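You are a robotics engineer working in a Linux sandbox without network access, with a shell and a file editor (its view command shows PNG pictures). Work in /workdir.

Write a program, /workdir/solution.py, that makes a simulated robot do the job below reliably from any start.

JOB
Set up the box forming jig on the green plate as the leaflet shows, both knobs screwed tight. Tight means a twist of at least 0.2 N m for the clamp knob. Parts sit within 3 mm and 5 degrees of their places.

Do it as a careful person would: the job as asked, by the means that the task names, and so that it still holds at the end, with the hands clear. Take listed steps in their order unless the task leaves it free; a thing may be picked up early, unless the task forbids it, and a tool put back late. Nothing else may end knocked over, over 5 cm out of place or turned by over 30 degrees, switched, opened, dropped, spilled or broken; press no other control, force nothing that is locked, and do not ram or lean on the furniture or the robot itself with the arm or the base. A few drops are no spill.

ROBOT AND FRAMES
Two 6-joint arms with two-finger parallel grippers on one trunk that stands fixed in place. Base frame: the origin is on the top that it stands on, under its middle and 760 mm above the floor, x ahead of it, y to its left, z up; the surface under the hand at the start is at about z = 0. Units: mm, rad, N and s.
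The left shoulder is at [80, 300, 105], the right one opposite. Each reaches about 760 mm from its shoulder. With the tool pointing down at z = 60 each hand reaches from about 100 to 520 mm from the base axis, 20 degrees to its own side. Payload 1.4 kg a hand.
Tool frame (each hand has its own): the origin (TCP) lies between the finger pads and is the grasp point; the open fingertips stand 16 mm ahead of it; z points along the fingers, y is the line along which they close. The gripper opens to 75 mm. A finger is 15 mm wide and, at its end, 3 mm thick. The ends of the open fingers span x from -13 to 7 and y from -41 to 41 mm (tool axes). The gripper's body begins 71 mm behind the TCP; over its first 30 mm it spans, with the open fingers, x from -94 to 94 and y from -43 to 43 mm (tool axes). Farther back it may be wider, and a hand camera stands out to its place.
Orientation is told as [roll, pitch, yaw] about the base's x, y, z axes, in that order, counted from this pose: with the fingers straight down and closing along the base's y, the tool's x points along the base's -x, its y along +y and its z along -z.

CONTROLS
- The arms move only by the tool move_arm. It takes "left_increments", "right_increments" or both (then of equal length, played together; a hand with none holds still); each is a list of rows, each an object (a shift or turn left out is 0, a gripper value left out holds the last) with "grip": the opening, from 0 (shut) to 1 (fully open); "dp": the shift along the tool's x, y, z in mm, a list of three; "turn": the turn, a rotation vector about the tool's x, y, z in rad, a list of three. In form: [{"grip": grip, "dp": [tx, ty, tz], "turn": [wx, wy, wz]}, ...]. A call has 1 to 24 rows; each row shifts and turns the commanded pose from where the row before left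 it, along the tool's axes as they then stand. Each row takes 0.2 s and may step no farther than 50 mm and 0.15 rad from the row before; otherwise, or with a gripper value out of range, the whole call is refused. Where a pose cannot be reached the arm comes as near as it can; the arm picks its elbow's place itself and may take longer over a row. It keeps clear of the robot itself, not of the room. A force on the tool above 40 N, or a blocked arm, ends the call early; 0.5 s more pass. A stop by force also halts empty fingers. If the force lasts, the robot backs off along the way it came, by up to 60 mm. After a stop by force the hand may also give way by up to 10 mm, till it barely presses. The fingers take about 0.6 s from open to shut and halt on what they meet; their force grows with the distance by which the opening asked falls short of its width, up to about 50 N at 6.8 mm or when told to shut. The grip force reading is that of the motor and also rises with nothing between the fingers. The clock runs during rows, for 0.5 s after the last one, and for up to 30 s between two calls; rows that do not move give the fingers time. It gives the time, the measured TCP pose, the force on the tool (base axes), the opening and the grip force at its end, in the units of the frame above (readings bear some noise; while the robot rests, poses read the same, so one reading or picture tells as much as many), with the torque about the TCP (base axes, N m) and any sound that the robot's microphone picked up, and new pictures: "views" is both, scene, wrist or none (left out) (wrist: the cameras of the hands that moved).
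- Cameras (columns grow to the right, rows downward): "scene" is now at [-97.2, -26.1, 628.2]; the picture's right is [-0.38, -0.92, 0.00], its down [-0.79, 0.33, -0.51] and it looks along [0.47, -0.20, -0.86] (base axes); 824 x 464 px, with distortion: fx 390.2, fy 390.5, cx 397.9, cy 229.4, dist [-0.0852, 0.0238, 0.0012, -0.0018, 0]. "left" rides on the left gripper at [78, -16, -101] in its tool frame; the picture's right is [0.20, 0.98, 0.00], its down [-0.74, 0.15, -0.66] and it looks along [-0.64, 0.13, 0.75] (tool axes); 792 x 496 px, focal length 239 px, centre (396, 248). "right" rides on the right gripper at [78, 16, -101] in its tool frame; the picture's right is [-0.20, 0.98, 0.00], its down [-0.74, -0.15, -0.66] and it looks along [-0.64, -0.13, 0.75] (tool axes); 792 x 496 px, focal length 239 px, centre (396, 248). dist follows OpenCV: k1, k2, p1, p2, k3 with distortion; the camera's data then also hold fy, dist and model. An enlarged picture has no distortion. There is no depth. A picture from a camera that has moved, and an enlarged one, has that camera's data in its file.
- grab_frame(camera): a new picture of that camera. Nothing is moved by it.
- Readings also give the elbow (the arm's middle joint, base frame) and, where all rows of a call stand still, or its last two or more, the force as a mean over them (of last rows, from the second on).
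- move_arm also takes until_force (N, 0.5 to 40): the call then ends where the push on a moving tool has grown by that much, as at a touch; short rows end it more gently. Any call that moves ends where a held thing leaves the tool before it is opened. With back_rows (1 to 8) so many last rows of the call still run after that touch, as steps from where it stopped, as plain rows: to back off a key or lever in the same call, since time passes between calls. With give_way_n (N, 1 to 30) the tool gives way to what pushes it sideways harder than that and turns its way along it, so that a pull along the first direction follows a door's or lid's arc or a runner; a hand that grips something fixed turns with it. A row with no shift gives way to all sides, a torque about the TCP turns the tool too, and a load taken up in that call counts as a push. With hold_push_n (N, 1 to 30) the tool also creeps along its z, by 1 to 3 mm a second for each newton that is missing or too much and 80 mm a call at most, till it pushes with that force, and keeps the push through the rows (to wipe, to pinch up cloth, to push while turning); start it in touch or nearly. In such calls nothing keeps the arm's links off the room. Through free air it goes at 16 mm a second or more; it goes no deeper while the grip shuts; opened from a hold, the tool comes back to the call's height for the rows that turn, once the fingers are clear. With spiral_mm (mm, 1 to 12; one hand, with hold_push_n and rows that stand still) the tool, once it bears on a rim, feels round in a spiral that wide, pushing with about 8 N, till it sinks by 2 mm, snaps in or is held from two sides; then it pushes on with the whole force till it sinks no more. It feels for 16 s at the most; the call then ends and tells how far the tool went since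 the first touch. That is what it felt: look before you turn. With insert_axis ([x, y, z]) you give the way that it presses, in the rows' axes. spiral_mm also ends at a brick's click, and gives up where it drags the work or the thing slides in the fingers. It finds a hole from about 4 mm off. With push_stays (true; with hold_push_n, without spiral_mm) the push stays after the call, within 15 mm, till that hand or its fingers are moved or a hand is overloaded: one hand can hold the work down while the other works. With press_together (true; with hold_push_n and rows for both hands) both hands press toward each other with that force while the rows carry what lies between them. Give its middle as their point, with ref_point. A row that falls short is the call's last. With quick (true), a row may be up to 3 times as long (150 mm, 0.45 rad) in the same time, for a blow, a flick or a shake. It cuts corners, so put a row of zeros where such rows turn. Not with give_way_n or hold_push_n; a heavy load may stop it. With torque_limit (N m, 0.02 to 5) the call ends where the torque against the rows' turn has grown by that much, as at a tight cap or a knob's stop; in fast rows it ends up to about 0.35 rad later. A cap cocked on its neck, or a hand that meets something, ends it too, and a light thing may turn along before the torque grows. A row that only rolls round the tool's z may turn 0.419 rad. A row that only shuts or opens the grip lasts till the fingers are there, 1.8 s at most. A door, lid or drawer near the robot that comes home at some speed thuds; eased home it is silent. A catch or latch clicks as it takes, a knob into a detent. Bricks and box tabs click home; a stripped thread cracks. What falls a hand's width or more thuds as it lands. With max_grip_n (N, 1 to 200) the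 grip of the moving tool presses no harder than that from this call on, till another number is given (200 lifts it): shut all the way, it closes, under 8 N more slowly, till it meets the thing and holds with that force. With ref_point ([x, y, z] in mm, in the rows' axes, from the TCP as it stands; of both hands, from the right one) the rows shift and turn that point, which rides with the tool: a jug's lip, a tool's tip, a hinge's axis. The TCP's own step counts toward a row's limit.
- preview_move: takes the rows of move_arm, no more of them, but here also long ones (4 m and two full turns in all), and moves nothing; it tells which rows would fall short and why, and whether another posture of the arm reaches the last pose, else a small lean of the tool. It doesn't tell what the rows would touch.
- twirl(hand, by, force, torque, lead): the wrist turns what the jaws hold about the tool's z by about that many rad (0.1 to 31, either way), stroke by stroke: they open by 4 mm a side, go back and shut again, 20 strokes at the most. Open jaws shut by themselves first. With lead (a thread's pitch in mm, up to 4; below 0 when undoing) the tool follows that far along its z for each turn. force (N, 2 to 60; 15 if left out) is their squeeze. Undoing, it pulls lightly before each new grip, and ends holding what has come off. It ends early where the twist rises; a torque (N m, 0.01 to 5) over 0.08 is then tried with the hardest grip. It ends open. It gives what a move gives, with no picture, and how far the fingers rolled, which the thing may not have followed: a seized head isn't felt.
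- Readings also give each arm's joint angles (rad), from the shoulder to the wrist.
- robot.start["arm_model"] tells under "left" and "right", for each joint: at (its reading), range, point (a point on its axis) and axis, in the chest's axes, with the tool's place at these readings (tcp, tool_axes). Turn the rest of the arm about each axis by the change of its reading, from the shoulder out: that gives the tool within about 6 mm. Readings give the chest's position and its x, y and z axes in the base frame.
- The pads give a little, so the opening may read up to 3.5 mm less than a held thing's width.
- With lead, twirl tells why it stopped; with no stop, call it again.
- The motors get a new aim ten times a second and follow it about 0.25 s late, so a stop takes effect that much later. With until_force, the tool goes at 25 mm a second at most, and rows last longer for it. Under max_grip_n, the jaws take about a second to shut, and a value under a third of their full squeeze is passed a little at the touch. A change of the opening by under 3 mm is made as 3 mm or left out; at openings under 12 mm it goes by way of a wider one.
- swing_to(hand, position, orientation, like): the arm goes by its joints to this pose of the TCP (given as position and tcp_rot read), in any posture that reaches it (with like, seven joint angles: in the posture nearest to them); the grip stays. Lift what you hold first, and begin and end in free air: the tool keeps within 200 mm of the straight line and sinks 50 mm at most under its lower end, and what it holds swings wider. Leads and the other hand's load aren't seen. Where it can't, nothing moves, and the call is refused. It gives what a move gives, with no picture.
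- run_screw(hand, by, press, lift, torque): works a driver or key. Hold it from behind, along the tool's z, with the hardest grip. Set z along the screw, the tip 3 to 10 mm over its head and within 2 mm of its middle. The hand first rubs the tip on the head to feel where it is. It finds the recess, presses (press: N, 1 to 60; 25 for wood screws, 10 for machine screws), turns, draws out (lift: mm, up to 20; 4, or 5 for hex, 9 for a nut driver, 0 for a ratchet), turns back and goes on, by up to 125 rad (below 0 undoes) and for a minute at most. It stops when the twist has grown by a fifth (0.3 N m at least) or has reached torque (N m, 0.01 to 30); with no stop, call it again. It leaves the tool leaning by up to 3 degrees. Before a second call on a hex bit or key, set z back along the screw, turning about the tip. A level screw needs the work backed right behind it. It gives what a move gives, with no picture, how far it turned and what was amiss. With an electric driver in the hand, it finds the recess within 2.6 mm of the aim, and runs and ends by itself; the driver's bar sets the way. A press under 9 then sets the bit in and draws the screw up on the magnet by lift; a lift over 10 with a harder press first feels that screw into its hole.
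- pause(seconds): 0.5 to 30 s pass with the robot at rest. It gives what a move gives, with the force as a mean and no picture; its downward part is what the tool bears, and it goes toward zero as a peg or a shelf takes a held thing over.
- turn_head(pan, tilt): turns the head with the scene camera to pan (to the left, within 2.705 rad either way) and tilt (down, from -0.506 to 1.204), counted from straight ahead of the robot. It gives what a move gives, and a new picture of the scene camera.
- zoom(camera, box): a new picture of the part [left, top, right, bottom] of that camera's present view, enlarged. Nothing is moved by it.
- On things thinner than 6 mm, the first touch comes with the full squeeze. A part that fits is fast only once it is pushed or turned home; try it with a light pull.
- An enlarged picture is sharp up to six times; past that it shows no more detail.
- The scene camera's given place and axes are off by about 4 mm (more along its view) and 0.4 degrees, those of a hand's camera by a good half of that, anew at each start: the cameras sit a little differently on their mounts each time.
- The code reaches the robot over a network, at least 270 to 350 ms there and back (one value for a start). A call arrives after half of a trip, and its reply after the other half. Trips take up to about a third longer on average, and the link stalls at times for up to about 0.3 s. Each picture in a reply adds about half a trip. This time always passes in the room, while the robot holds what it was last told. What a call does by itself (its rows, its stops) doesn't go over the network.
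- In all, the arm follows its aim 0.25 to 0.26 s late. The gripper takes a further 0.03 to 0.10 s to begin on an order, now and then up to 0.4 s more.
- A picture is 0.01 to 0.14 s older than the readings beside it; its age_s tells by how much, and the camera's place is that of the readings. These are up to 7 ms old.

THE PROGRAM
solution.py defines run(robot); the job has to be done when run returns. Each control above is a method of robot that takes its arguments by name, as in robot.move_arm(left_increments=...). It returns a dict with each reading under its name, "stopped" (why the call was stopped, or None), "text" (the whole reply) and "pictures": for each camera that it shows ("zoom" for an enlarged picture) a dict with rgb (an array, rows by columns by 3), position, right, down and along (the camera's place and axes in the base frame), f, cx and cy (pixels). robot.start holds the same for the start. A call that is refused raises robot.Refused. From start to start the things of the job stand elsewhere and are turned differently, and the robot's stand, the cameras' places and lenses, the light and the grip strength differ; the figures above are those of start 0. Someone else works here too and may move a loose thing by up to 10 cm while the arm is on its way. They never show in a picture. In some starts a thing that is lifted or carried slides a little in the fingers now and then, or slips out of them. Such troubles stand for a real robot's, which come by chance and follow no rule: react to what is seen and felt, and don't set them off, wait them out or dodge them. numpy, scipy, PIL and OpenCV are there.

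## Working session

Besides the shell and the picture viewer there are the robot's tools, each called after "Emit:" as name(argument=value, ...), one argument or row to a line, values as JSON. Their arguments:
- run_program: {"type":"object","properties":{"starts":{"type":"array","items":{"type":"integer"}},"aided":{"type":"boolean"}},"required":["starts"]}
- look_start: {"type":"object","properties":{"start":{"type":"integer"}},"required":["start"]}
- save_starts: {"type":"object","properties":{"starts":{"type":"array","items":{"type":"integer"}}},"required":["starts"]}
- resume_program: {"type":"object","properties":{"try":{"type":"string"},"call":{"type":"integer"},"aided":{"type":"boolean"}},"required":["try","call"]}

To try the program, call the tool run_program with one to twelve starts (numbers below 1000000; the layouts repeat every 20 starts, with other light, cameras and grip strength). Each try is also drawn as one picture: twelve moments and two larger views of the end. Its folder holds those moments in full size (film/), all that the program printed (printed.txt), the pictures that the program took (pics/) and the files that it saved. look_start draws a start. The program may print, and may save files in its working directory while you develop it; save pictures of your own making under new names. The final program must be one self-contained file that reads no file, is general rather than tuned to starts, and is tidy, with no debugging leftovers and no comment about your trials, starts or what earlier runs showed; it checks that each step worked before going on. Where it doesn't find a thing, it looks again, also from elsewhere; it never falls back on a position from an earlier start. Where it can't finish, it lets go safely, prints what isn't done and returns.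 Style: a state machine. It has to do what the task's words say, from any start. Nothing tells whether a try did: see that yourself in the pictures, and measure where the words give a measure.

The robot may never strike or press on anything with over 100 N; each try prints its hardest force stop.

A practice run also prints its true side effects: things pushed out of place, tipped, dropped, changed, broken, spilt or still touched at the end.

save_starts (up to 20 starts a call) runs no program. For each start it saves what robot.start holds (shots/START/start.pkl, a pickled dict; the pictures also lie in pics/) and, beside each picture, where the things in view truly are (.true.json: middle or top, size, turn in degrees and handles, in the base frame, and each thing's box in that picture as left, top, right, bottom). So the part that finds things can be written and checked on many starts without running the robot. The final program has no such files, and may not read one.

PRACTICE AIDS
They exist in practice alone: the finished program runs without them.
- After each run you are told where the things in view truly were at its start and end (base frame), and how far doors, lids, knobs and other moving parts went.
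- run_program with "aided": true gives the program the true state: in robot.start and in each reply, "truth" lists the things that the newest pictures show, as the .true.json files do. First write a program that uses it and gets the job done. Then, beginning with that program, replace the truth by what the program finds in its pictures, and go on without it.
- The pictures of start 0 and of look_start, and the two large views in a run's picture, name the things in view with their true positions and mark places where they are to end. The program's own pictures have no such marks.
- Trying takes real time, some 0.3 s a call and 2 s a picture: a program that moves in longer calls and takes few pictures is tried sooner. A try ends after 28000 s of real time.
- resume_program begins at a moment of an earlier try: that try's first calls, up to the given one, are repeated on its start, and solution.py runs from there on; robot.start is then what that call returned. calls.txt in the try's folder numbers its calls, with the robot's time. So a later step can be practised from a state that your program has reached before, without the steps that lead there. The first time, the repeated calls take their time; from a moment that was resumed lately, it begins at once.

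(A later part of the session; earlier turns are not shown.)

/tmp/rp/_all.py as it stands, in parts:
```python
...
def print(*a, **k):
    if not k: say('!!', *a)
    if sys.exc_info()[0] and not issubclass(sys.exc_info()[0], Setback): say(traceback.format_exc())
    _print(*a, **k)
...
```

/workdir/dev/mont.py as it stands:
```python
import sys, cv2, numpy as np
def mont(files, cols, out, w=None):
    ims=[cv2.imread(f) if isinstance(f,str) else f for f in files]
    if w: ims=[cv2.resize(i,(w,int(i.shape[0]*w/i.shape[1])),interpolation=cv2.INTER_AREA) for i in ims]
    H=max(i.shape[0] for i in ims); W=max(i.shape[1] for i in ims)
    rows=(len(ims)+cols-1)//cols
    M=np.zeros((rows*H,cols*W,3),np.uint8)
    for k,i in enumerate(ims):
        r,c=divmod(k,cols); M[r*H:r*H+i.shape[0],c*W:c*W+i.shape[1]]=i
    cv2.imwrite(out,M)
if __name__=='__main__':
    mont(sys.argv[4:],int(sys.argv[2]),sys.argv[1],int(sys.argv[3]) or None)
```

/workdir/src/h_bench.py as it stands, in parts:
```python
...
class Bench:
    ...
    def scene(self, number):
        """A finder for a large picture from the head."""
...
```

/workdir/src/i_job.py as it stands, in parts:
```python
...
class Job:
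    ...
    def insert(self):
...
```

Emit:
run_program(
  starts=[102,107,111,104,108,114,101,112],
)

```text
start 102: the program ran to its end; ended at 941 s after 543 calls; force stops 0; side effects: none; picture: runs/024_start102/film.png
truly, at the start (base frame, mm): jig plate middle [290.0, -155.0, 19.0], turned -90.0 degrees; corner block middle [220.0, 121.0, 23.0], turned -90.0 degrees; corner block middle [216.0, 37.0, 23.0], turned -131.0 degrees; corner block middle [286.0, 121.0, 23.0], turned 0.0 degrees; corner block middle [286.0, 49.0, 23.0], turned -90.0 degrees; side fence middle [344.0, 85.0, 20.0], turned -90.0 degrees; side fence middle [397.0, 85.0, 20.0], turned -90.0 degrees; former block middle [376.0, -470.0, 34.0], turned 61.0 degrees; creasing stick middle [213.0, -447.0, 59.0], turned -90.0 degrees; clamp knob middle [213.0, -341.0, 19.0], turned -90.0 degrees; front wall middle [392.0, 258.0, 20.0], turned to 13.0 degrees (shut 90.0, open 0.0); front wall middle [372.0, 312.0, 14.0], turned to -0.0 degrees (shut 90.0, open 0.0); box blank middle [442.0, 318.0, 16.0], turned -130.0 degrees; far front hook tab middle [405.0, 250.0, 12.0], turned to -0.0 degrees (shut 90.0, open 0.0); near lid corner tab middle [387.0, 260.0, 4.0], turned to 0.0 degrees (shut 90.0, open 0.0); near lid corner tab middle [393.0, 249.0, 3.0], turned to 0.0 degrees (shut 90.0, open 0.0)
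truly, at the end (base frame, mm): jig plate middle [290.0, -155.0, 19.0], turned -90.0 degrees; corner block middle [342.0, -68.0, 23.0], turned 0.0 degrees; corner block middle [342.0, -242.0, 23.0], turned -91.0 degrees; corner block middle [237.0, -68.0, 23.0], turned 90.0 degrees; corner block middle [238.0, -242.0, 23.0], turned -180.0 degrees; side fence middle [219.0, -155.0, 20.0], turned -90.0 degrees; side fence middle [362.0, -155.0, 20.0], turned -90.0 degrees; former block middle [291.0, -154.0, 33.0], turned 90.0 degrees; creasing stick middle [289.0, -278.0, 59.0], turned 18.0 degrees; clamp knob middle [219.0, -155.0, 42.0], turned -36.0 degrees; clamp knob middle [361.0, -155.0, 43.0], turned -61.0 degrees; yellow t-shirt middle [78.0, 594.0, 32.0], its own corners (two of the hem, then the upper outer ends) [[-1.0, 589.0, 1.0], [71.0, 599.0, 1.0], [127.0, 496.0, 1.0], [23.0, 671.0, 1.0]], the middle of its top edge [161.0, 572.0, 5.0], 20% lying open; far lid corner tab middle [251.0, 425.0, 1.0], turned to 0.0 degrees (shut 90.0, open 0.0); far lid corner tab middle [280.0, 441.0, 5.0], turned to 0.0 degrees (shut 90.0, open 0.0); far lid corner tab middle [269.0, 431.0, 4.0], turned to 0.0 degrees (shut 90.0, open 0.0); near end wall middle [321.0, 469.0, 14.0], turned to -0.0 degrees (shut 90.0, open 0.0)
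truly, parts that move: front wall turns from 90 (shut) to 0 (open) degrees: 13 at the start, 13 to 13 on the way, 13 at the end; front wall turns from 90 (shut) to 0 (open) degrees: -0 at the start, -0 to -0 on the way, -0 at the end; far front hook tab turns from 90 (shut) to 0 (open) degrees: -0 at the start, -0 to 20 on the way, 20 at the end; near lid corner tab turns from 90 (shut) to 0 (open) degrees: 0 at the start, 0 to 0 on the way, 0 at the end; near lid corner tab turns from 90 (shut) to 0 (open) degrees: 0 at the start, 0 to 0 on the way, 0 at the end; near lid side flap turns from 90 (shut) to 0 (open) degrees: 88.7 at the start, 88.7 to 88.7 on the way, 88.7 at the end; far lid side flap turns from 90 (shut) to 0 (open) degrees: 88.7 at the start, 0 to 88.7 on the way, 88.7 at the end; far lid corner tab turns from 90 (shut) to 0 (open) degrees: 0 at the start, 0 to 0 on the way, 0 at the end
Setback in state carry: the part has left the hand (injected)
Setback in state grip: the part has left the hand (injected)
The jig is set up.

start 107: the program ran to its end; ended at 1080 s after 579 calls; force stops 0; side effects: none; picture: runs/024_start107/film.png
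truly, at the start (base frame, mm): jig plate middle [290.0, -155.0, 19.0], turned -90.0 degrees; corner block middle [220.0, 121.0, 23.0], turned -90.0 degrees; corner block middle [195.0, 44.0, 23.0], turned -114.0 degrees; corner block middle [291.0, 143.0, 23.0], turned -177.0 degrees; corner block middle [286.0, 49.0, 23.0], turned -90.0 degrees; side fence middle [344.0, 85.0, 20.0], turned -90.0 degrees; side fence middle [397.0, 85.0, 20.0], turned -90.0 degrees; former block middle [383.0, -455.0, 34.0], turned 119.0 degrees; creasing stick middle [213.0, -447.0, 59.0], turned -90.0 degrees; clamp knob middle [261.0, -381.0, 19.0], turned -176.0 degrees; clamp knob middle [213.0, -393.0, 19.0], turned -90.0 degrees; front wall middle [392.0, 258.0, 20.0], turned to 13.0 degrees (shut 90.0, open 0.0); front wall middle [372.0, 312.0, 14.0], turned to -0.0 degrees (shut 90.0, open 0.0); box blank middle [442.0, 318.0, 16.0], turned -130.0 degrees; near lid corner tab middle [393.0, 249.0, 3.0], turned to 0.0 degrees (shut 90.0, open 0.0); near front hook tab middle [314.0, 328.0, 30.0], turned to 36.0 degrees (shut 90.0, open 0.0)
truly, at the end (base frame, mm): jig plate middle [290.0, -155.0, 19.0], turned -90.0 degrees; corner block middle [238.0, -243.0, 23.0], turned -180.0 degrees; corner block middle [342.0, -242.0, 23.0], turned -90.0 degrees; corner block middle [238.0, -68.0, 23.0], turned 90.0 degrees; corner block middle [342.0, -68.0, 23.0], turned -1.0 degrees; side fence middle [362.0, -155.0, 20.0], turned -90.0 degrees; side fence middle [219.0, -156.0, 20.0], turned -90.0 degrees; former block middle [292.0, -153.0, 33.0], turned -90.0 degrees; creasing stick middle [290.0, -278.0, 59.0], turned -50.0 degrees; clamp knob middle [219.0, -155.0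, 42.0], turned -89.0 degrees; clamp knob middle [361.0, -155.0, 42.0], turned -70.0 degrees; yellow t-shirt middle [78.0, 594.0, 32.0], its own corners (two of the hem, then the upper outer ends) [[-1.0, 589.0, 1.0], [71.0, 599.0, 1.0], [127.0, 496.0, 1.0], [23.0, 671.0, 1.0]], the middle of its top edge [161.0, 572.0, 5.0], 20% lying open; far lid corner tab middle [251.0, 425.0, 1.0], turned to 0.0 degrees (shut 90.0, open 0.0); far lid corner tab middle [280.0, 441.0, 5.0], turned to 0.0 degrees (shut 90.0, open 0.0); far lid corner tab middle [269.0, 431.0, 4.0], turned to 0.0 degrees (shut 90.0, open 0.0); near end wall middle [321.0, 469.0, 14.0], turned to -0.0 degrees (shut 90.0, open 0.0)
truly, parts that move: front wall turns from 90 (shut) to 0 (open) degrees: 13 at the start, 13 to 13 on the way, 13 at the end; front wall turns from 90 (shut) to 0 (open) degrees: -0 at the start, -0 to -0 on the way, -0 at the end; near lid corner tab turns from 90 (shut) to 0 (open) degrees: 0 at the start, 0 to 89.2 on the way, 89.2 at the end; near front hook tab turns from 90 (shut) to 0 (open) degrees: 36 at the start, -0 to 36 on the way, 18 at the end; far lid corner tab turns from 90 (shut) to 0 (open) degrees: 0 at the start, 0 to 0 on the way, 0 at the end; near end wall turns from 90 (shut) to 0 (open) degrees: -0 at the start, -0 to 16 on the way, -0 at the end; far lid corner tab turns from 90 (shut) to 0 (open) degrees: 0 at the start, 0 to 0 on the way, 0 at the end; far lid corner tab turns from 90 (shut) to 0 (open) degrees: 0 at the start, 0 to 0 on the way, 0 at the end
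Setback in state survey: the plate is not in sight
Setback in state survey: the plate is not in sight
Setback in state survey: the plate is not in sight
Setback in state survey: the plate is not in sight
Setback in state survey: the plate is not in sight
Setback in state survey: the plate is not in sight
Setback in state survey: the plate is not in sight
Setback in state survey: the plate is not in sight
Setback in state carry: the part has left the hand (injected)
Setback in state grip: the part has left the hand (injected)
The jig is set up.

start 111: the program ran to its end; ended at 2748 s after 902 calls; force stops 0; side effects: none; picture: runs/024_start111/film.png
truly, at the start (base frame, mm): jig plate middle [243.0, -157.0, 19.0], turned -96.0 degrees; corner block middle [219.0, 141.0, 23.0], turned 82.0 degrees; corner block middle [214.0, 34.0, 23.0], turned 171.0 degrees; corner block middle [286.0, 121.0, 23.0], turned 0.0 degrees; corner block middle [290.0, 32.0, 23.0], turned -177.0 degrees; side fence middle [344.0, 85.0, 20.0], turned -90.0 degrees; side fence middle [397.0, 85.0, 20.0], turned -90.0 degrees; former block middle [333.0, -395.0, 33.0], turned 0.0 degrees; creasing stick middle [213.0, -447.0, 59.0], turned -90.0 degrees; clamp knob middle [213.0, -341.0, 19.0], turned -90.0 degrees; front wall middle [392.0, 258.0, 20.0], turned to 13.0 degrees (shut 90.0, open 0.0); front wall middle [372.0, 312.0, 14.0], turned to -0.0 degrees (shut 90.0, open 0.0); box blank middle [442.0, 318.0, 16.0], turned -130.0 degrees; near lid corner tab middle [393.0, 249.0, 3.0], turned to 0.0 degrees (shut 90.0, open 0.0); near lid corner tab middle [384.0, 245.0, 2.0], turned to 0.0 degrees (shut 90.0, open 0.0); near front hook tab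 middle [314.0, 328.0, 30.0], turned to 36.0 degrees (shut 90.0, open 0.0)
truly, at the end (base frame, mm): jig plate middle [243.0, -157.0, 19.0], turned -96.0 degrees; corner block middle [304.0, -75.0, 23.0], turned -6.0 degrees; corner block middle [200.0, -65.0, 23.0], turned 84.0 degrees; corner block middle [182.0, -238.0, 23.0], turned 173.0 degrees; side fence middle [173.0, -150.0, 20.0], turned -96.0 degrees; former block middle [254.0, -169.0, 67.0], turned 70.0 degrees; creasing stick middle [213.0, -447.0, 59.0], turned -90.0 degrees; clamp knob middle [172.0, -150.0, 42.0], turned -163.0 degrees; yellow t-shirt middle [78.0, 594.0, 32.0], its own corners (two of the hem, then the upper outer ends) [[-1.0, 589.0, 1.0], [71.0, 599.0, 1.0], [127.0, 496.0, 1.0], [23.0, 671.0, 1.0]], the middle of its top edge [161.0, 572.0, 5.0], 20% lying open; far lid corner tab middle [251.0, 425.0, 1.0], turned to 0.0 degrees (shut 90.0, open 0.0); far lid corner tab middle [280.0, 441.0, 5.0], turned to 0.0 degrees (shut 90.0, open 0.0); far lid corner tab middle [269.0, 431.0, 4.0], turned to 0.0 degrees (shut 90.0, open 0.0); near end wall middle [321.0, 469.0, 14.0], turned to -0.0 degrees (shut 90.0, open 0.0); near front hook tab middle [266.0, 416.0, 13.0], turned to -0.0 degrees (shut 90.0, open 0.0); far lid corner tab middle [256.0, 409.0, 2.0], turned to -0.0 degrees (shut 90.0, open 0.0); far lid side flap middle [357.0, 505.0, 10.0], turned to -0.0 degrees (shut 90.0, open 0.0)
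truly, parts that move: front wall turns from 90 (shut) to 0 (open) degrees: 13 at the start, 13 to 13 on the way, 13 at the end; front wall turns from 90 (shut) to 0 (open) degrees: -0 at the start, -0 to -0 on the way, -0 at the end; near lid corner tab turns from 90 (shut) to 0 (open) degrees: 0 at the start, 0 to 0 on the way, 0 at the end; near lid corner tab turns from 90 (shut) to 0 (open) degrees: 0 at the start, 0 to 0 on the way, 0 at the end; near front hook tab turns from 90 (shut) to 0 (open) degrees: 36 at the start, -0 to 36 on the way, -0 at the end; far lid side flap turns from 90 (shut) to 0 (open) degrees: 88.7 at the start, -0 to 88.7 on the way, -0 at the end; far lid corner tab turns from 90 (shut) to 0 (open) degrees: 0 at the start, 0 to 0 on the way, 0 at the end; far lid corner tab turns from 90 (shut) to 0 (open) degrees: 0 at the start, 0 to 0 on the way, 0 at the end
Setback in state grip: the jaws have missed the block
Setback in state retry: the knob does not go in
Setback in state carry: the part has left the hand (injected)
Not done: block, fence, knob, former, stick.

start 104: the program ran to its end; ended at 1562 s after 688 calls; force stops 1, the hardest at 40 N; side effects: none; picture: runs/024_start104/film.png
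truly, at the start (base frame, mm): jig plate middle [246.0, -69.0, 19.0], turned 9.0 degrees; corner block middle [208.0, 248.0, 23.0], turned -126.0 degrees; corner block middle [180.0, 137.0, 21.0], turned -107.0 degrees; corner block middle [286.0, 240.0, 23.0], turned -151.0 degrees; corner block middle [263.0, 134.0, 23.0], turned -5.0 degrees; side fence middle [344.0, 185.0, 20.0], turned -90.0 degrees; side fence middle [397.0, 185.0, 20.0], turned -90.0 degrees; former block middle [394.0, -303.0, 33.0], turned -19.0 degrees; creasing stick middle [213.0, -347.0, 59.0], turned -90.0 degrees; clamp knob middle [213.0, -241.0, 19.0], turned -90.0 degrees; clamp knob middle [239.0, -287.0, 19.0], turned 167.0 degrees; front wall middle [392.0, 358.0, 20.0], turned to 13.0 degrees (shut 90.0, open 0.0); far front hook tab middle [405.0, 350.0, 12.0], turned to -0.0 degrees (shut 90.0, open 0.0); far front hook tab middle [476.0, 292.0, 26.0], turned to 20.0 degrees (shut 90.0, open 0.0); near lid corner tab middle [393.0, 349.0, 3.0], turned to 0.0 degrees (shut 90.0, open 0.0); near lid corner tab middle [384.0, 345.0, 2.0], turned to 0.0 degrees (shut 90.0, open 0.0)
truly, at the end (base frame, mm): jig plate middle [246.0, -69.0, 19.0], turned 9.0 degrees; corner block middle [152.0, -32.0, 23.0], turned 98.0 degrees; corner block middle [325.0, -5.0, 23.0], turned 9.0 degrees; corner block middle [340.0, -108.0, 23.0], turned -82.0 degrees; corner block middle [168.0, -133.0, 23.0], turned -171.0 degrees; side fence middle [257.0, -139.0, 20.0], turned 9.0 degrees; side fence middle [235.0, 0.0, 20.0], turned 9.0 degrees; former block middle [394.0, -303.0, 33.0], turned -19.0 degrees; creasing stick middle [213.0, -347.0, 59.0], turned -90.0 degrees; clamp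 knob middle [230.0, -87.0, 22.0], turned 29.0 degrees; clamp knob middle [257.0, -139.0, 43.0], turned 56.0 degrees; jig block board middle [305.0, 185.0, 4.0], turned -90.0 degrees; near lid corner tab middle [350.0, 342.0, 1.0], turned to 0.0 degrees (shut 90.0, open 0.0); near front hook tab middle [314.0, 428.0, 30.0], turned to 36.0 degrees (shut 90.0, open 0.0); near lid corner tab middle [384.0, 345.0, 2.0], turned to 0.0 degrees (shut 90.0, open 0.0); front wall middle [392.0, 358.0, 20.0], turned to 13.0 degrees (shut 90.0, open 0.0)
truly, parts that move: front wall turns from 90 (shut) to 0 (open) degrees: 13 at the start, -0.1 to 13 on the way, 13 at the end; far front hook tab turns from 90 (shut) to 0 (open) degrees: -0 at the start, -0 to -0 on the way, -0 at the end; far front hook tab turns from 90 (shut) to 0 (open) degrees: 20 at the start, 20 to 20 on the way, 20 at the end; near lid corner tab turns from 90 (shut) to 0 (open) degrees: 0 at the start, 0 to 0 on the way, 0 at the end; near lid corner tab turns from 90 (shut) to 0 (open) degrees: 0 at the start, 0 to 0 on the way, 0 at the end; far lid side flap turns from 90 (shut) to 0 (open) degrees: 88.7 at the start, -0 to 88.7 on the way, 88.7 at the end; near lid side flap turns from 90 (shut) to 0 (open) degrees: 88.7 at the start, 88.7 to 88.7 on the way, 88.7 at the end; far lid corner tab turns from 90 (shut) to 0 (open) degrees: 0 at the start, 0 to 0 on the way, 0 at the end
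Setback in state carry: the part has left the left hand
Setback in state carry: the part has left the hand (injected)
Setback in state release: stopped in row 1 (right hand): the force on the tool passed its limit at 40 N (the readings are from after the stop); the commanded pose is now the measured one
Setback in state approach: the knob is not where it was
Setback in state approach: the knob is not where it was
Setback in state approach: the knob is not where it was
Setback in state approach: the knob is not where it was
Setback in state approach: the knob is not where it was
Setback in state approach: the knob is not where it was
Setback in state survey: the way is out of reach
Setback in state survey: the way is out of reach
Setback in state survey: the way is out of reach
Setback in state survey: the way is out of reach
Setback in state survey: the way is out of reach
Setback in state survey: the way is out of reach
Setback in state survey: the way is out of reach
Setback in state survey: the way is out of reach
Setback in state survey: the way is out of reach
Setback in state survey: the way is out of reach
Setback in state survey: the way is out of reach
Setback in state survey: the way is out of reach
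Setback in state survey: the way is out of reach
Setback in state survey: the way is out of reach
Setback in state survey: the way is out of reach
Setback in state survey: the way is out of reach
Setback in state survey: the way is out of reach
Setback in state survey: the way is out of reach
Setback in state survey: the way is out of reach
Setback in state survey: the way is out of reach
Setback in state survey: the way is out of reach
Setback in state survey: the way is out of reach
Setback in state survey: the way is out of reach
Setback in state survey: the way is out of reach
Setback in state survey: the way is out of reach
Setback in state survey: the way is out of reach
Setback in state survey: the way is out of reach
Setback in state survey: the way is out of reach
Setback in state survey: the way is out of reach
Setback in state survey: the way is out of reach
Setback in state survey: the way is out of reach
Setback in state finish: the way is out of reach
Not done: knob, former, stick.

start 108: the program ran to its end; ended at 1008 s after 545 calls; force stops 0; side effects: none; picture: runs/024_start108/film.png
truly, at the start (base frame, mm): jig plate middle [290.0, -205.0, 19.0], turned -90.0 degrees; corner block middle [182.0, 74.0, 21.0], turned -100.0 degrees; corner block middle [220.0, -1.0, 23.0], turned -90.0 degrees; corner block middle [286.0, 71.0, 23.0], turned 0.0 degrees; corner block middle [286.0, -1.0, 23.0], turned -90.0 degrees; side fence middle [344.0, 35.0, 20.0], turned -90.0 degrees; side fence middle [397.0, 35.0, 20.0], turned -90.0 degrees; former block middle [396.0, -452.0, 33.0], turned -147.0 degrees; creasing stick middle [213.0, -497.0, 59.0], turned -90.0 degrees; clamp knob middle [213.0, -391.0, 19.0],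 turned -90.0 degrees; clamp knob middle [213.0, -443.0, 19.0], turned -90.0 degrees; near end wall middle [358.0, 338.0, 29.0], turned to 32.0 degrees (shut 90.0, open 0.0); box blank middle [427.0, 319.0, 15.0], turned -134.0 degrees; box blank middle [394.0, 332.0, 14.0], turned -140.0 degrees; front wall middle [372.0, 262.0, 14.0], turned to -0.0 degrees (shut 90.0, open 0.0); box blank middle [442.0, 268.0, 16.0], turned -130.0 degrees
truly, at the end (base frame, mm): jig plate middle [290.0, -205.0, 19.0], turned -90.0 degrees; corner block middle [238.0, -118.0, 23.0], turned 90.0 degrees; corner block middle [342.0, -118.0, 23.0], turned -1.0 degrees; corner block middle [238.0, -292.0, 23.0], turned -180.0 degrees; corner block middle [342.0, -291.0, 23.0], turned -90.0 degrees; side fence middle [219.0, -204.0, 20.0], turned -90.0 degrees; side fence middle [360.0, -204.0, 20.0], turned -90.0 degrees; former block middle [291.0, -204.0, 33.0], turned 90.0 degrees; creasing stick middle [289.0, -328.0, 59.0], turned -46.0 degrees; clamp knob middle [219.0, -205.0, 42.0], turned -6.0 degrees; clamp knob middle [361.0, -205.0, 42.0], turned -35.0 degrees; yellow t-shirt middle [78.0, 544.0, 32.0], its own corners (two of the hem, then the upper outer ends) [[-1.0, 539.0, 1.0], [71.0, 549.0, 1.0], [127.0, 446.0, 1.0], [23.0, 621.0, 1.0]], the middle of its top edge [161.0, 522.0, 5.0], 20% lying open; mobile phone middle [361.0, -578.0, 5.0], turned -93.0 degrees; jig former board middle [310.0, -445.0, 14.0], turned -90.0 degrees; near end wall middle [321.0, 419.0, 14.0], turned to -0.0 degrees (shut 90.0, open 0.0); far lid corner tab middle [280.0, 391.0, 5.0], turned to 0.0 degrees (shut 90.0, open 0.0)
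truly, parts that move: near end wall turns from 90 (shut) to 0 (open) degrees: 32 at the start, -0 to 32 on the way, -0 at the end; front wall turns from 90 (shut) to 0 (open) degrees: -0 at the start, -0 to 13 on the way, 13 at the end; far front hook tab turns from 90 (shut) to 0 (open) degrees: 20 at the start, 20 to 20 on the way, 20 at the end; near lid corner tab turns from 90 (shut) to 0 (open) degrees: 0 at the start, 0 to 0 on the way, 0 at the end; near lid corner tab turns from 90 (shut) to 0 (open) degrees: 0 at the start, 0 to 0 on the way, 0 at the end; near lid corner tab turns from 90 (shut) to 0 (open) degrees: 0 at the start, 0 to 0 on the way, 0 at the end; far back hook tab turns from 90 (shut) to 0 (open) degrees: 0 at the start, 0 to 0 on the way, 0 at the end; far lid side flap turns from 90 (shut) to 0 (open) degrees: 0 at the start, 0 to 0 on the way, 0 at the end
Setback in state carry: the part has left the hand (injected)
Setback in state grip: the part has left the hand (injected)
The jig is set up.

start 114: the program ran to its end; ended at 896 s after 484 calls; force stops 0; side effects: none; picture: runs/024_start114/film.png
truly, at the start (base frame, mm): jig plate middle [290.0, -155.0, 19.0], turned -90.0 degrees; corner block middle [190.0, 134.0, 23.0], turned 149.0 degrees; corner block middle [220.0, 49.0, 23.0], turned -90.0 degrees; corner block middle [286.0, 121.0, 23.0], turned 0.0 degrees; corner block middle [286.0, 49.0, 23.0], turned -90.0 degrees; side fence middle [344.0, 85.0, 20.0], turned -90.0 degrees; side fence middle [397.0, 85.0, 20.0], turned -90.0 degrees; former block middle [421.0, -418.0, 34.0], turned -88.0 degrees; creasing stick middle [208.0, -452.0, 59.0], turned -90.0 degrees; clamp knob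 middle [208.0, -346.0, 19.0], turned -90.0 degrees; front wall middle [392.0, 258.0, 20.0], turned to 13.0 degrees (shut 90.0, open 0.0); front wall middle [372.0, 312.0, 14.0], turned to -0.0 degrees (shut 90.0, open 0.0); box blank middle [442.0, 318.0, 16.0], turned -130.0 degrees; near lid corner tab middle [393.0, 249.0, 3.0], turned to 0.0 degrees (shut 90.0, open 0.0); near front hook tab middle [314.0, 328.0, 30.0], turned to 36.0 degrees (shut 90.0, open 0.0); near lid corner tab middle [384.0, 245.0, 2.0], turned to 0.0 degrees (shut 90.0, open 0.0)
truly, at the end (base frame, mm): jig plate middle [290.0, -155.0, 19.0], turned -90.0 degrees; corner block middle [238.0, -68.0, 23.0], turned 90.0 degrees; corner block middle [343.0, -243.0, 23.0], turned -90.0 degrees; corner block middle [238.0, -242.0, 23.0], turned -179.0 degrees; corner block middle [343.0, -68.0, 23.0], turned -1.0 degrees; side fence middle [220.0, -155.0, 20.0], turned -90.0 degrees; side fence middle [362.0, -154.0, 20.0], turned -90.0 degrees; former block middle [292.0, -155.0, 33.0], turned -90.0 degrees; creasing stick middle [290.0, -278.0, 59.0], turned -60.0 degrees; clamp knob middle [219.0, -155.0, 42.0], turned -44.0 degrees; clamp knob middle [361.0, -155.0, 42.0], turned -65.0 degrees; yellow t-shirt middle [78.0, 594.0, 32.0], its own corners (two of the hem, then the upper outer ends) [[-1.0, 589.0, 1.0], [71.0, 599.0, 1.0], [127.0, 496.0, 1.0], [23.0, 671.0, 1.0]], the middle of its top edge [161.0, 572.0, 5.0], 20% lying open; mobile phone middle [356.0, -533.0, 5.0], turned -93.0 degrees; far lid corner tab middle [251.0, 425.0, 1.0], turned to 0.0 degrees (shut 90.0, open 0.0); far lid corner tab middle [280.0, 441.0, 5.0], turned to 0.0 degrees (shut 90.0, open 0.0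); far lid corner tab middle [269.0, 431.0, 4.0], turned to 0.0 degrees (shut 90.0, open 0.0)
truly, parts that move: front wall turns from 90 (shut) to 0 (open) degrees: 13 at the start, 13 to 13 on the way, 13 at the end; front wall turns from 90 (shut) to 0 (open) degrees: -0 at the start, -0 to -0 on the way, -0 at the end; near lid corner tab turns from 90 (shut) to 0 (open) degrees: 0 at the start, 0 to 0 on the way, 0 at the end; near front hook tab turns from 90 (shut) to 0 (open) degrees: 36 at the start, -0 to 36 on the way, 36 at the end; near lid corner tab turns from 90 (shut) to 0 (open) degrees: 0 at the start, 0 to 0 on the way, 0 at the end; box lid turns from 0 (shut) to 150 (open) degrees: 2.5 at the start, 2.5 to 2.5 on the way, 2.5 at the end; far lid corner tab turns from 90 (shut) to 0 (open) degrees: 0 at the start, 0 to 0 on the way, 0 at the end; near end wall turns from 90 (shut) to 0 (open) degrees: -0 at the start, -0 to -0 on the way, -0 at the end
Setback in state carry: the part has left the hand (injected)
Setback in state grip: the part has left the hand (injected)
The jig is set up.

start 101: the program ran to its end; ended at 984 s after 555 calls; force stops 0; side effects: none; picture: runs/024_start101/film.png
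truly, at the start (base frame, mm): jig plate middle [290.0, -55.0, 19.0], turned -90.0 degrees; corner block middle [187.0, 241.0, 23.0], turned -76.0 degrees; corner block middle [194.0, 126.0, 23.0], turned -121.0 degrees; corner block middle [293.0, 248.0, 23.0], turned 175.0 degrees; corner block middle [286.0, 149.0, 23.0], turned -90.0 degrees; side fence middle [344.0, 185.0, 20.0], turned -90.0 degrees; side fence middle [397.0, 185.0, 20.0], turned -90.0 degrees; former block middle [362.0, -360.0, 34.0], turned 116.0 degrees; creasing stick middle [213.0, -347.0, 59.0], turned -90.0 degrees; clamp knob middle [213.0, -241.0, 19.0], turned -90.0 degrees; clamp knob middle [242.0, -289.0, 19.0], turned 123.0 degrees; front wall middle [392.0, 358.0, 20.0], turned to 13.0 degrees (shut 90.0, open 0.0); far front hook tab middle [405.0, 350.0, 12.0], turned to -0.0 degrees (shut 90.0, open 0.0); far front hook tab middle [476.0, 292.0, 26.0], turned to 20.0 degrees (shut 90.0, open 0.0); near lid corner tab middle [393.0, 349.0, 3.0], turned to 0.0 degrees (shut 90.0, open 0.0); near lid corner tab middle [384.0, 345.0, 2.0], turned to 0.0 degrees (shut 90.0, open 0.0)
truly, at the end (base frame, mm): jig plate middle [290.0, -55.0, 19.0], turned -90.0 degrees; corner block middle [238.0, -142.0, 23.0], turned -180.0 degrees; corner block middle [341.0, -141.0, 23.0], turned -90.0 degrees; corner block middle [238.0, 32.0, 23.0], turned 90.0 degrees; corner block middle [341.0, 32.0, 23.0], turned 0.0 degrees; side fence middle [219.0, -55.0, 20.0], turned -90.0 degrees; side fence middle [361.0, -55.0, 20.0], turned -90.0 degrees; former block middle [290.0, -53.0, 33.0], turned -90.0 degrees; creasing stick middle [291.0, -178.0, 59.0], turned -39.0 degrees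; clamp knob middle [219.0, -55.0, 42.0], turned 36.0 degrees; clamp knob middle [361.0, -55.0, 42.0], turned 155.0 degrees; far lid corner tab middle [251.0, 525.0, 1.0], turned to 0.0 degrees (shut 90.0, open 0.0); far lid corner tab middle [269.0, 531.0, 4.0], turned to 0.0 degrees (shut 90.0, open 0.0); near front hook tab middle [266.0, 516.0, 13.0], turned to -0.0 degrees (shut 90.0, open 0.0); far lid corner tab middle [280.0, 541.0, 5.0], turned to 0.0 degrees (shut 90.0, open 0.0); far lid corner tab middle [256.0, 509.0, 2.0], turned to -0.0 degrees (shut 90.0, open 0.0)
truly, parts that move: front wall turns from 90 (shut) to 0 (open) degrees: 13 at the start, 13 to 13 on the way, 13 at the end; far front hook tab turns from 90 (shut) to 0 (open) degrees: -0 at the start, -0 to -0 on the way, -0 at the end; far front hook tab turns from 90 (shut) to 0 (open) degrees: 20 at the start, 20 to 20 on the way, 20 at the end; near lid corner tab turns from 90 (shut) to 0 (open) degrees: 0 at the start, 0 to 0 on the way, 0 at the end; near lid corner tab turns from 90 (shut) to 0 (open) degrees: 0 at the start, 0 to 0 on the way, 0 at the end; far lid side flap turns from 90 (shut) to 0 (open) degrees: 88.7 at the start, 88.7 to 88.7 on the way, 88.7 at the end; near lid side flap turns from 90 (shut) to 0 (open) degrees: 88.7 at the start, 88.7 to 88.7 on the way, 88.7 at the end; far lid corner tab turns from 90 (shut) to 0 (open) degrees: 0 at the start, 0 to 0 on the way, 0 at the end
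Setback in state carry: the part has left the hand (injected)
Setback in state grip: the part has left the hand (injected)
The jig is set up.

start 112: the program ran to its end; ended at 1026 s after 559 calls; force stops 0; side effects: none; picture: runs/024_start112/film.png
truly, at the start (base frame, mm): jig plate middle [290.0, -155.0, 19.0], turned -90.0 degrees; corner block middle [220.0, 121.0, 23.0], turned -90.0 degrees; corner block middle [220.0, 49.0, 23.0], turned -90.0 degrees; corner block middle [286.0, 121.0, 23.0], turned 0.0 degrees; corner block middle [286.0, 49.0, 23.0], turned -90.0 degrees; side fence middle [344.0, 85.0, 20.0], turned -90.0 degrees; side fence middle [397.0, 85.0, 20.0], turned -90.0 degrees; former block middle [397.0, -461.0, 34.0], turned 149.0 degrees; creasing stick middle [213.0, -447.0, 59.0], turned -90.0 degrees; clamp knob middle [213.0, -341.0, 19.0], turned -90.0 degrees; front wall middle [392.0, 258.0, 20.0], turned to 13.0 degrees (shut 90.0, open 0.0); front wall middle [372.0, 312.0, 14.0], turned to -0.0 degrees (shut 90.0, open 0.0); box blank middle [442.0, 318.0, 16.0], turned -130.0 degrees; near lid corner tab middle [393.0, 249.0, 3.0], turned to 0.0 degrees (shut 90.0, open 0.0); near front hook tab middle [314.0, 328.0, 30.0], turned to 36.0 degrees (shut 90.0, open 0.0); near lid corner tab middle [384.0, 245.0, 2.0], turned to 0.0 degrees (shut 90.0, open 0.0)
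truly, at the end (base frame, mm): jig plate middle [290.0, -155.0, 19.0], turned -90.0 degrees; corner block middle [239.0, -242.0, 23.0], turned -180.0 degrees; corner block middle [342.0, -67.0, 23.0], turned 0.0 degrees; corner block middle [239.0, -67.0, 23.0], turned 90.0 degrees; corner block middle [342.0, -242.0, 23.0], turned -90.0 degrees; side fence middle [220.0, -154.0, 20.0], turned -90.0 degrees; side fence middle [362.0, -155.0, 20.0], turned -90.0 degrees; former block middle [291.0, -153.0, 33.0], turned -90.0 degrees; creasing stick middle [291.0, -279.0, 59.0], turned 54.0 degrees; clamp knob middle [219.0, -155.0, 42.0], turned -141.0 degrees; clamp knob middle [361.0, -155.0, 42.0], turned -68.0 degrees; yellow t-shirt middle [78.0, 594.0, 32.0], its own corners (two of the hem, then the upper outer ends) [[-1.0, 589.0, 1.0], [71.0, 599.0, 1.0], [127.0, 496.0, 1.0], [23.0, 671.0, 1.0]], the middle of its top edge [161.0, 572.0, 5.0], 20% lying open; far lid corner tab middle [251.0, 425.0, 1.0], turned to 0.0 degrees (shut 90.0, open 0.0); far lid corner tab middle [280.0, 441.0, 5.0], turned to 0.0 degrees (shut 90.0, open 0.0); far lid corner tab middle [269.0, 431.0, 4.0], turned to 0.0 degrees (shut 90.0, open 0.0); near end wall middle [321.0, 469.0, 14.0], turned to -0.0 degrees (shut 90.0, open 0.0)
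truly, parts that move: front wall turns from 90 (shut) to 0 (open) degrees: 13 at the start, 13 to 13 on the way, 13 at the end; front wall turns from 90 (shut) to 0 (open) degrees: -0 at the start, -0 to -0 on the way, -0 at the end; near lid corner tab turns from 90 (shut) to 0 (open) degrees: 0 at the start, 0 to 0 on the way, 0 at the end; near front hook tab turns from 90 (shut) to 0 (open) degrees: 36 at the start, 36 to 36 on the way, 36 at the end; near lid corner tab turns from 90 (shut) to 0 (open) degrees: 0 at the start, 0 to 0 on the way, 0 at the end; far lid side flap turns from 90 (shut) to 0 (open) degrees: 88.7 at the start, 88.7 to 88.7 on the way, 88.7 at the end; box lid turns from 0 (shut) to 150 (open) degrees: 2.5 at the start, 2.5 to 2.5 on the way, 2.5 at the end; far lid corner tab turns from 90 (shut) to 0 (open) degrees: 0 at the start, 0 to 0 on the way, 0 at the end
Setback in state carry: the part has left the hand (injected)
Setback in state grip: the part has left the hand (injected)
The jig is set up.
```

```bash
cd /workdir; cat src/f_find.py; head -30 runs/024_start107/log.txt | cut -c1-200
```

```text
# ---------------------------------------------------------------- finding things

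def resting(turn, height):
    return pose(rotation(np.array(turn) * DEG), [0, 0, height])


# The ways in which each thing can lie on level ground; the first is the right way up.
RESTS = {'plate': [np.eye(4)], 'leaflet': [np.eye(4)], 'former': [np.eye(4)],
         'block': [np.eye(4), resting([0, 90, 0], 22), resting([63.64, -63.64, 0], 12.7)],
         'fence': [np.eye(4), resting([90, 0, 0], 15), resting([0, 90, 0], 58)],
         'knob': [np.eye(4), resting([0, 90, 0], 13.7), resting([180, 0, 0], 20.5)],
         'stick': [np.eye(4), resting([0, 88.4, 0], 7.85)]}
SMALL = ('knob', 'stick')
BENCH = np.array([[60, -680], [560, 480]])


def nearest_rest(kind, frame):
    """The way of lying that comes nearest to this pose in the slope of the part's axis, and the angle between them."""
    rest = min(RESTS[kind], key=lambda rest: abs(tilt_of(frame) - tilt_of(rest)))
    return rest, abs(tilt_of(frame) - tilt_of(rest))


def doubt_of(kind, frame, *deviations):
    """The covariance of a part's pose; a knob's lobes may stand anywhere round its axis."""
    spin = np.append([0, 0, 0], frame[:3, 2]) * 13 * DEG * (kind == 'knob')
    return spread(*deviations) + np.outer(spin, spin)


class Finder:
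    """Looks for things anywhere in a picture: by colour first, then by outline, then by an exact fit."""
    SURE = 0.57
    LIKELY = {'plate': 0.37, 'leaflet': 0.33, 'block': 0.4, 'fence': 0.5, 'knob': 0.37, 'former': 0.45, 'stick': 0.42}
    DOUBTS = {'plate': (10, 0.1, 0.02, 2), 'leaflet': (8, 3, 1, 2)}

    def __init__(self, picture, camera):
        self.picture, self.camera = picture, camera
        self.colours, self.known = picture.colours().copy(), []
        self.random = np.random.default_rng(1)

    def explain(self, body, covers=False):
        """Leaves a body's own colours out of the search, or all that it covers above the height of a part."""
        self.known.append(body)
        spots = body.shape.spots
        for planes, _, _, points in body.shape.solids:
            own = spots[(spots[:, :3] @ planes[:, :3].T + planes[:, 3]).max(1) < 1.5, 6]
            if covers and len(own):
                points = np.maximum(points, [-np.inf, -np.inf, 22])
            local = carry(inverse(self.camera.pose) @ body.pose, points)
            if local[:, 2].max() > 20:
                pixels = np.clip(self.picture.project(local[local[:, 2] > 10]), -2e4, 2e4)
                hull = cv2.convexHull(np.round(pixels / 2).astype(np.int32))
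                for layer in range(len(COLOURS)) if covers else np.unique(own).astype(int):
                    cv2.fillConvexPoly(self.colours[layer], hull, 0)

    def cells(self, local):
        cells = (self.picture.project(local) / 2 + 0.5).astype(int)
        _, rows, columns = self.colours.shape
        return np.clip(cells[..., 1], 0, rows - 1), np.clip(cells[..., 0], 0, columns - 1)

    def tint(self, shape, frames):
        """How well the spots of colour that face the camera match the picture, for each pose."""
        local = inverse(self.camera.pose) @ frames
        turn = np.swapaxes(local[:, :3, :3], 1, 2)
        points = shape.spots[:, :3] @ turn + local[:, None, :3, 3]
        facing = np.clip(-((shape.spots[:, 3:6] @ turn) * unit(points)).sum(2), 0, 0.5)
        facing *= 0.3 + np.maximum(frames[:, 2, :3] @ shape.spots[:, 3:6].T, 0)
        match = self.colours[(shape.spots[:, 6].astype(int),) + self.cells(points)]
        return (match * facing).sum(1) / (facing.sum(1) + 1e-6)

    def halo(self, shape, frames):
        """How much of the shape's main colour lies just outside it, for each pose."""
        local = inverse(self.camera.pose) @ frames
        points = shape.outermost @ np.swapaxes(local[:, :3, :3], 1, 2) + local[:, None, :3, 3]
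        ways = circle(1, 0, 14)
        outermost = (self.picture.project(points) @ ways[:, :2].T).argmax(1)
        around = np.take_along_axis(points, outermost[..., None], 1) + 6 * ways
        return self.colours[(shape.colour(),) + self.cells(around)].mean(1)

    def looks(self, shape, frames):
        batches = np.array_split(frames, len(frames) // 300 + 1)
        return np.concatenate([self.tint(shape, batch) * (1 - 0.7 * self.halo(shape, batch)) for batch in batches])

    def outline(self, shape, frames, blur):
        """How well the lines that face the camera lie on edges, for each pose."""
        if not len(shape.lines):
            return np.ones(len(frames))
        lines = shape.lines[::len(shape.lines) // 110 + 1]
        local = inverse(self.camera.pose) @ frames
        turn = np.swapaxes(local[:, :3, :3], 1, 2)
        points = lines[:, :3] @ turn + local[:, None, :3, 3]
        facing = np.minimum(*(((lines[:, i:i + 3] @ turn) * points).sum(2) for i in (8, 11))) < 0
        way = self.picture.project(points + lines[:, 3:6] @ turn) - self.picture.project(points)
        bins = np.round(np.arctan2(way[..., 0], -way[..., 1]) / (math.pi / 8)).astype(int) % 8
        apart = self.picture.edge_distances(2)[(bins,) + self.cells(points)] / 2 * points[..., 2] / self.picture.f
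        weight = facing * lines[:, 7]
        return (weight / (1 + (apart / blur) ** 2)).sum(1) / (weight.sum(1) + 1e-6)

    def guesses(self, shape, rest, ground, lean, count=20000):
        """Random poses that put a spot of the shape on a pixel of its colour."""
        colour = shape.colour()
        spots = carry(rest, shape.spots[shape.spots[:, 6] == colour, :3]) + UP * ground
        rows, columns = np.nonzero(self.colours[colour] > 0.5)
        rays = self.picture.rays(np.column_stack([columns, rows]) * 2) @ self.camera.pose[:3, :3].T
        eye = self.camera.pose[:3, 3]
        places = eye[:2] + rays[:, :2] * (spots[:, 2].mean() - eye[2]) / np.minimum(rays[:, 2:], -1e-3)
        rays = rays[np.all((places > BENCH[0]) & (places < BENCH[1]), 1)]
        if not len(rays):
            return np.zeros((0, 4, 4))
        rays, spots = (table[self.random.integers(len(table), size=count)] for table in (rays, spots))
        yaws, leans = self.random.uniform(-math.pi, math.pi, count), self.random.normal(0, lean, (2, count))
        frames = spins(0, leans[0]) @ spins(1, leans[1]) @ spins(2, yaws)
        frames[:, :3, 3] = eye + rays * (spots[:, 2:] - eye[2]) / rays[:, 2:] \
            - np.einsum('nij,nj->ni', frames[:, :3, :3], spots - UP * ground)
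        return frames @ rest

    def candidates(self, shape, rest, ground, lean, rocks, keep):
        """The best few poses near this way of lying. A thing that rocks may hang over an edge."""
        frames = self.guesses(shape, rest, ground, lean * rocks)
        frames = frames[np.argsort(-self.looks(shape, frames))[:5000]]
        size, middle = np.ptp(shape.corners, axis=0).max() / 2, np.append(shape.corners.mean(0), 1)

        def merit(poses, blur):
            leaning = 1 - poses[:, 2, :3] @ rest[2, :3]
            outlines = [self.outline(shape, batch, blur) for batch in np.array_split(poses, len(poses) // 300 + 1)]
            return self.looks(shape, poses) * np.concatenate(outlines) * (1 - 0.8 * leaning)

        def leaders(poses, merits, count):
            chosen = []
            while len(chosen) < count and merits.max(initial=0) > 0.05:
                chosen.append(merits.argmax())
                near = np.linalg.norm((poses - poses[chosen[-1]]) @ middle, axis=1) < 0.4 * size
                alike = (poses[:, :3, :3] * poses[chosen[-1], :3, :3]).sum((1, 2)) > 2.5
                merits = np.where(near & alike, 0, merits)
            return poses[chosen]

        step = 2 + size / 10
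        best = leaders(frames, merit(frames, step), 50)
        if not len(best):
            return best
        for _ in range(9):
            turn = min(step / size, 0.3)
            jitter = self.random.standard_normal((len(best), 30, 5)) * [step, step, turn * rocks, turn * rocks, turn]
            jitter *= np.linspace(0, 1.2, 30)[:, None]
            moves = spins(0, jitter[..., 2]) @ spins(1, jitter[..., 3]) @ spins(2, jitter[..., 4])
            centres = (best @ middle)[:, None, :3]
            turned = (moves[..., :3, :3] @ centres[..., None])[..., 0]
            moves[..., :3, 3] = centres - turned + jitter[..., :3] * [1, 1, 0]
            frames, step = moves @ best[:, None], max(0.75 * step, 1.0)
            merits = merit(frames.reshape(-1, 4, 4), step + 1).reshape(len(best), -1)
            best = frames[np.arange(len(best)), merits.argmax(1)]
        return leaders(best, merits.max(1), keep)

    def afloat(self, shape, frame, ground):
        """The pose moved along the line of sight until the shape no longer lies in what is under it."""
        way = unit(self.camera.pose[:3, 3] - frame[:3, 3])
        frames = np.array([pose(None, way * distance) @ frame for distance in range(0, 70, 3)])
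        return frames[np.argmax(ground.gap(frames, shape.points(), 0) > -6)]

    def quality(self, kind, body, fit):
        """How sure a fit is. A small part's outline allows more than one tilt, so a level one counts for more."""
        odd = min(nearest_rest(kind, body.pose)[1] / (20 * DEG), 1) if kind in SMALL else 0
        seen, looks = fit.support(body)[1], self.looks(body.shape, body.pose[None])[0]
        return fit.closure(body) * seen / (seen + 6) * math.sqrt(looks) * (1 - 0.2 * odd)

    def find(self, kind, count, shape=None, ground=None, ghosts=()):
        """The poses of up to count things of this kind, the surest first.

        Loose things come with their ground. Ghosts are places where a part was thought to be, but was not.
        """
        shape, loose, fits, chosen = shape or SHAPES[kind], ground is not None, [], []
        attempts = [(rest, lean * DEG) for leans in ((0, 11), (16,)) for rest in RESTS[kind] for lean in leans]
        for number, (rest, lean) in enumerate(attempts, 1):
            rocks = loose and (lean > 0 or kind not in SMALL)
            deviations = self.DOUBTS.get(kind, (3, 4, 5, 8) if rocks else (3, 1 if kind == 'stick' else 4, 0.3, 8))
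            for frame in self.candidates(shape, rest, 6 * loose, lean, rocks, 3 * (count - len(chosen)) + 2):
                body = Body(shape, self.afloat(shape, frame, ground) if loose else frame)
                doubt = doubt_of(kind, frame, *deviations)
                fit = Fit([(self.picture, self.camera)], [body], {body: doubt}, self.known).solve(2 if loose else 5)
                fits.append((body, fit))
            while fits and len(chosen) < count:
                haunted = np.array([sum(length(body.pose[:3, 3] - ghost) < 20 for ghost in ghosts) for body, _ in fits])
                qualities = [self.quality(kind, body, fit) for body, fit in fits] - 0.08 * haunted
                if max(qualities) < (self.SURE if number < len(attempts) else self.LIKELY[kind]):
                    break
                chosen.append(fits.pop(int(np.argmax(qualities)))[0])
                self.explain(chosen[-1])
            if len(chosen) == count:
                break
        return [body.pose for body in chosen]
chaos {'lift': {'stick': 1}, 'carry': {'fence': 1}}
#0 t=0 survey
!! Setback in state survey: the plate is not in sight
#6 t=11 recover
#6 t=11 survey
!! Setback in state survey: the plate is not in sight
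#11 t=19 recover
#11 t=19 survey
!! Setback in state survey: the plate is not in sight
#16 t=28 recover
#16 t=28 survey
!! Setback in state survey: the plate is not in sight
#20 t=37 recover
#20 t=37 survey
!! Setback in state survey: the plate is not in sight
#25 t=45 recover
#25 t=45 survey
!! Setback in state survey: the plate is not in sight
#30 t=54 recover
#30 t=54 survey
!! Setback in state survey: the plate is not in sight
#34 t=62 recover
#34 t=62 survey
!! Setback in state survey: the plate is not in sight
#39 t=70 recover
#39 t=70 survey
  s44 10.5s plate [ 293.5 -155.1   -0. ] -90.0 | former [ 387. -456.    7.] t0 q0.77 | stick [ 219. -450.    5.] t0 q0.66 | block [292.  50.   4.] t0 q0.70 | block [198.  44.   9.] t1 q0.68 | block [2
  seated 0.73/646
#44 t=79 calibrate
  v47 0.4s plate 0.76/465 C [0.  0.  0.1 0.  0.  0. ] 
```

```bash
cd /workdir; python3 - <<'E'
import sys; sys.path.insert(0,'dev')
from mont import mont
import cv2,glob
f=sorted(glob.glob('runs/024_start107/pics/*scene.png'))
print(f[:12])
mont([cv2.imread(x) for x in f[1:3]],2,'out/a.png')
E
```

```text
['runs/024_start107/pics/000_scene.png', 'runs/024_start107/pics/004_scene.png', 'runs/024_start107/pics/008_scene.png', 'runs/024_start107/pics/013_scene.png', 'runs/024_start107/pics/018_scene.png', 'runs/024_start107/pics/022_scene.png', 'runs/024_start107/pics/027_scene.png', 'runs/024_start107/pics/032_scene.png', 'runs/024_start107/pics/036_scene.png', 'runs/024_start107/pics/041_scene.png', 'runs/024_start107/pics/141_scene.png', 'runs/024_start107/pics/186_scene.png']
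```

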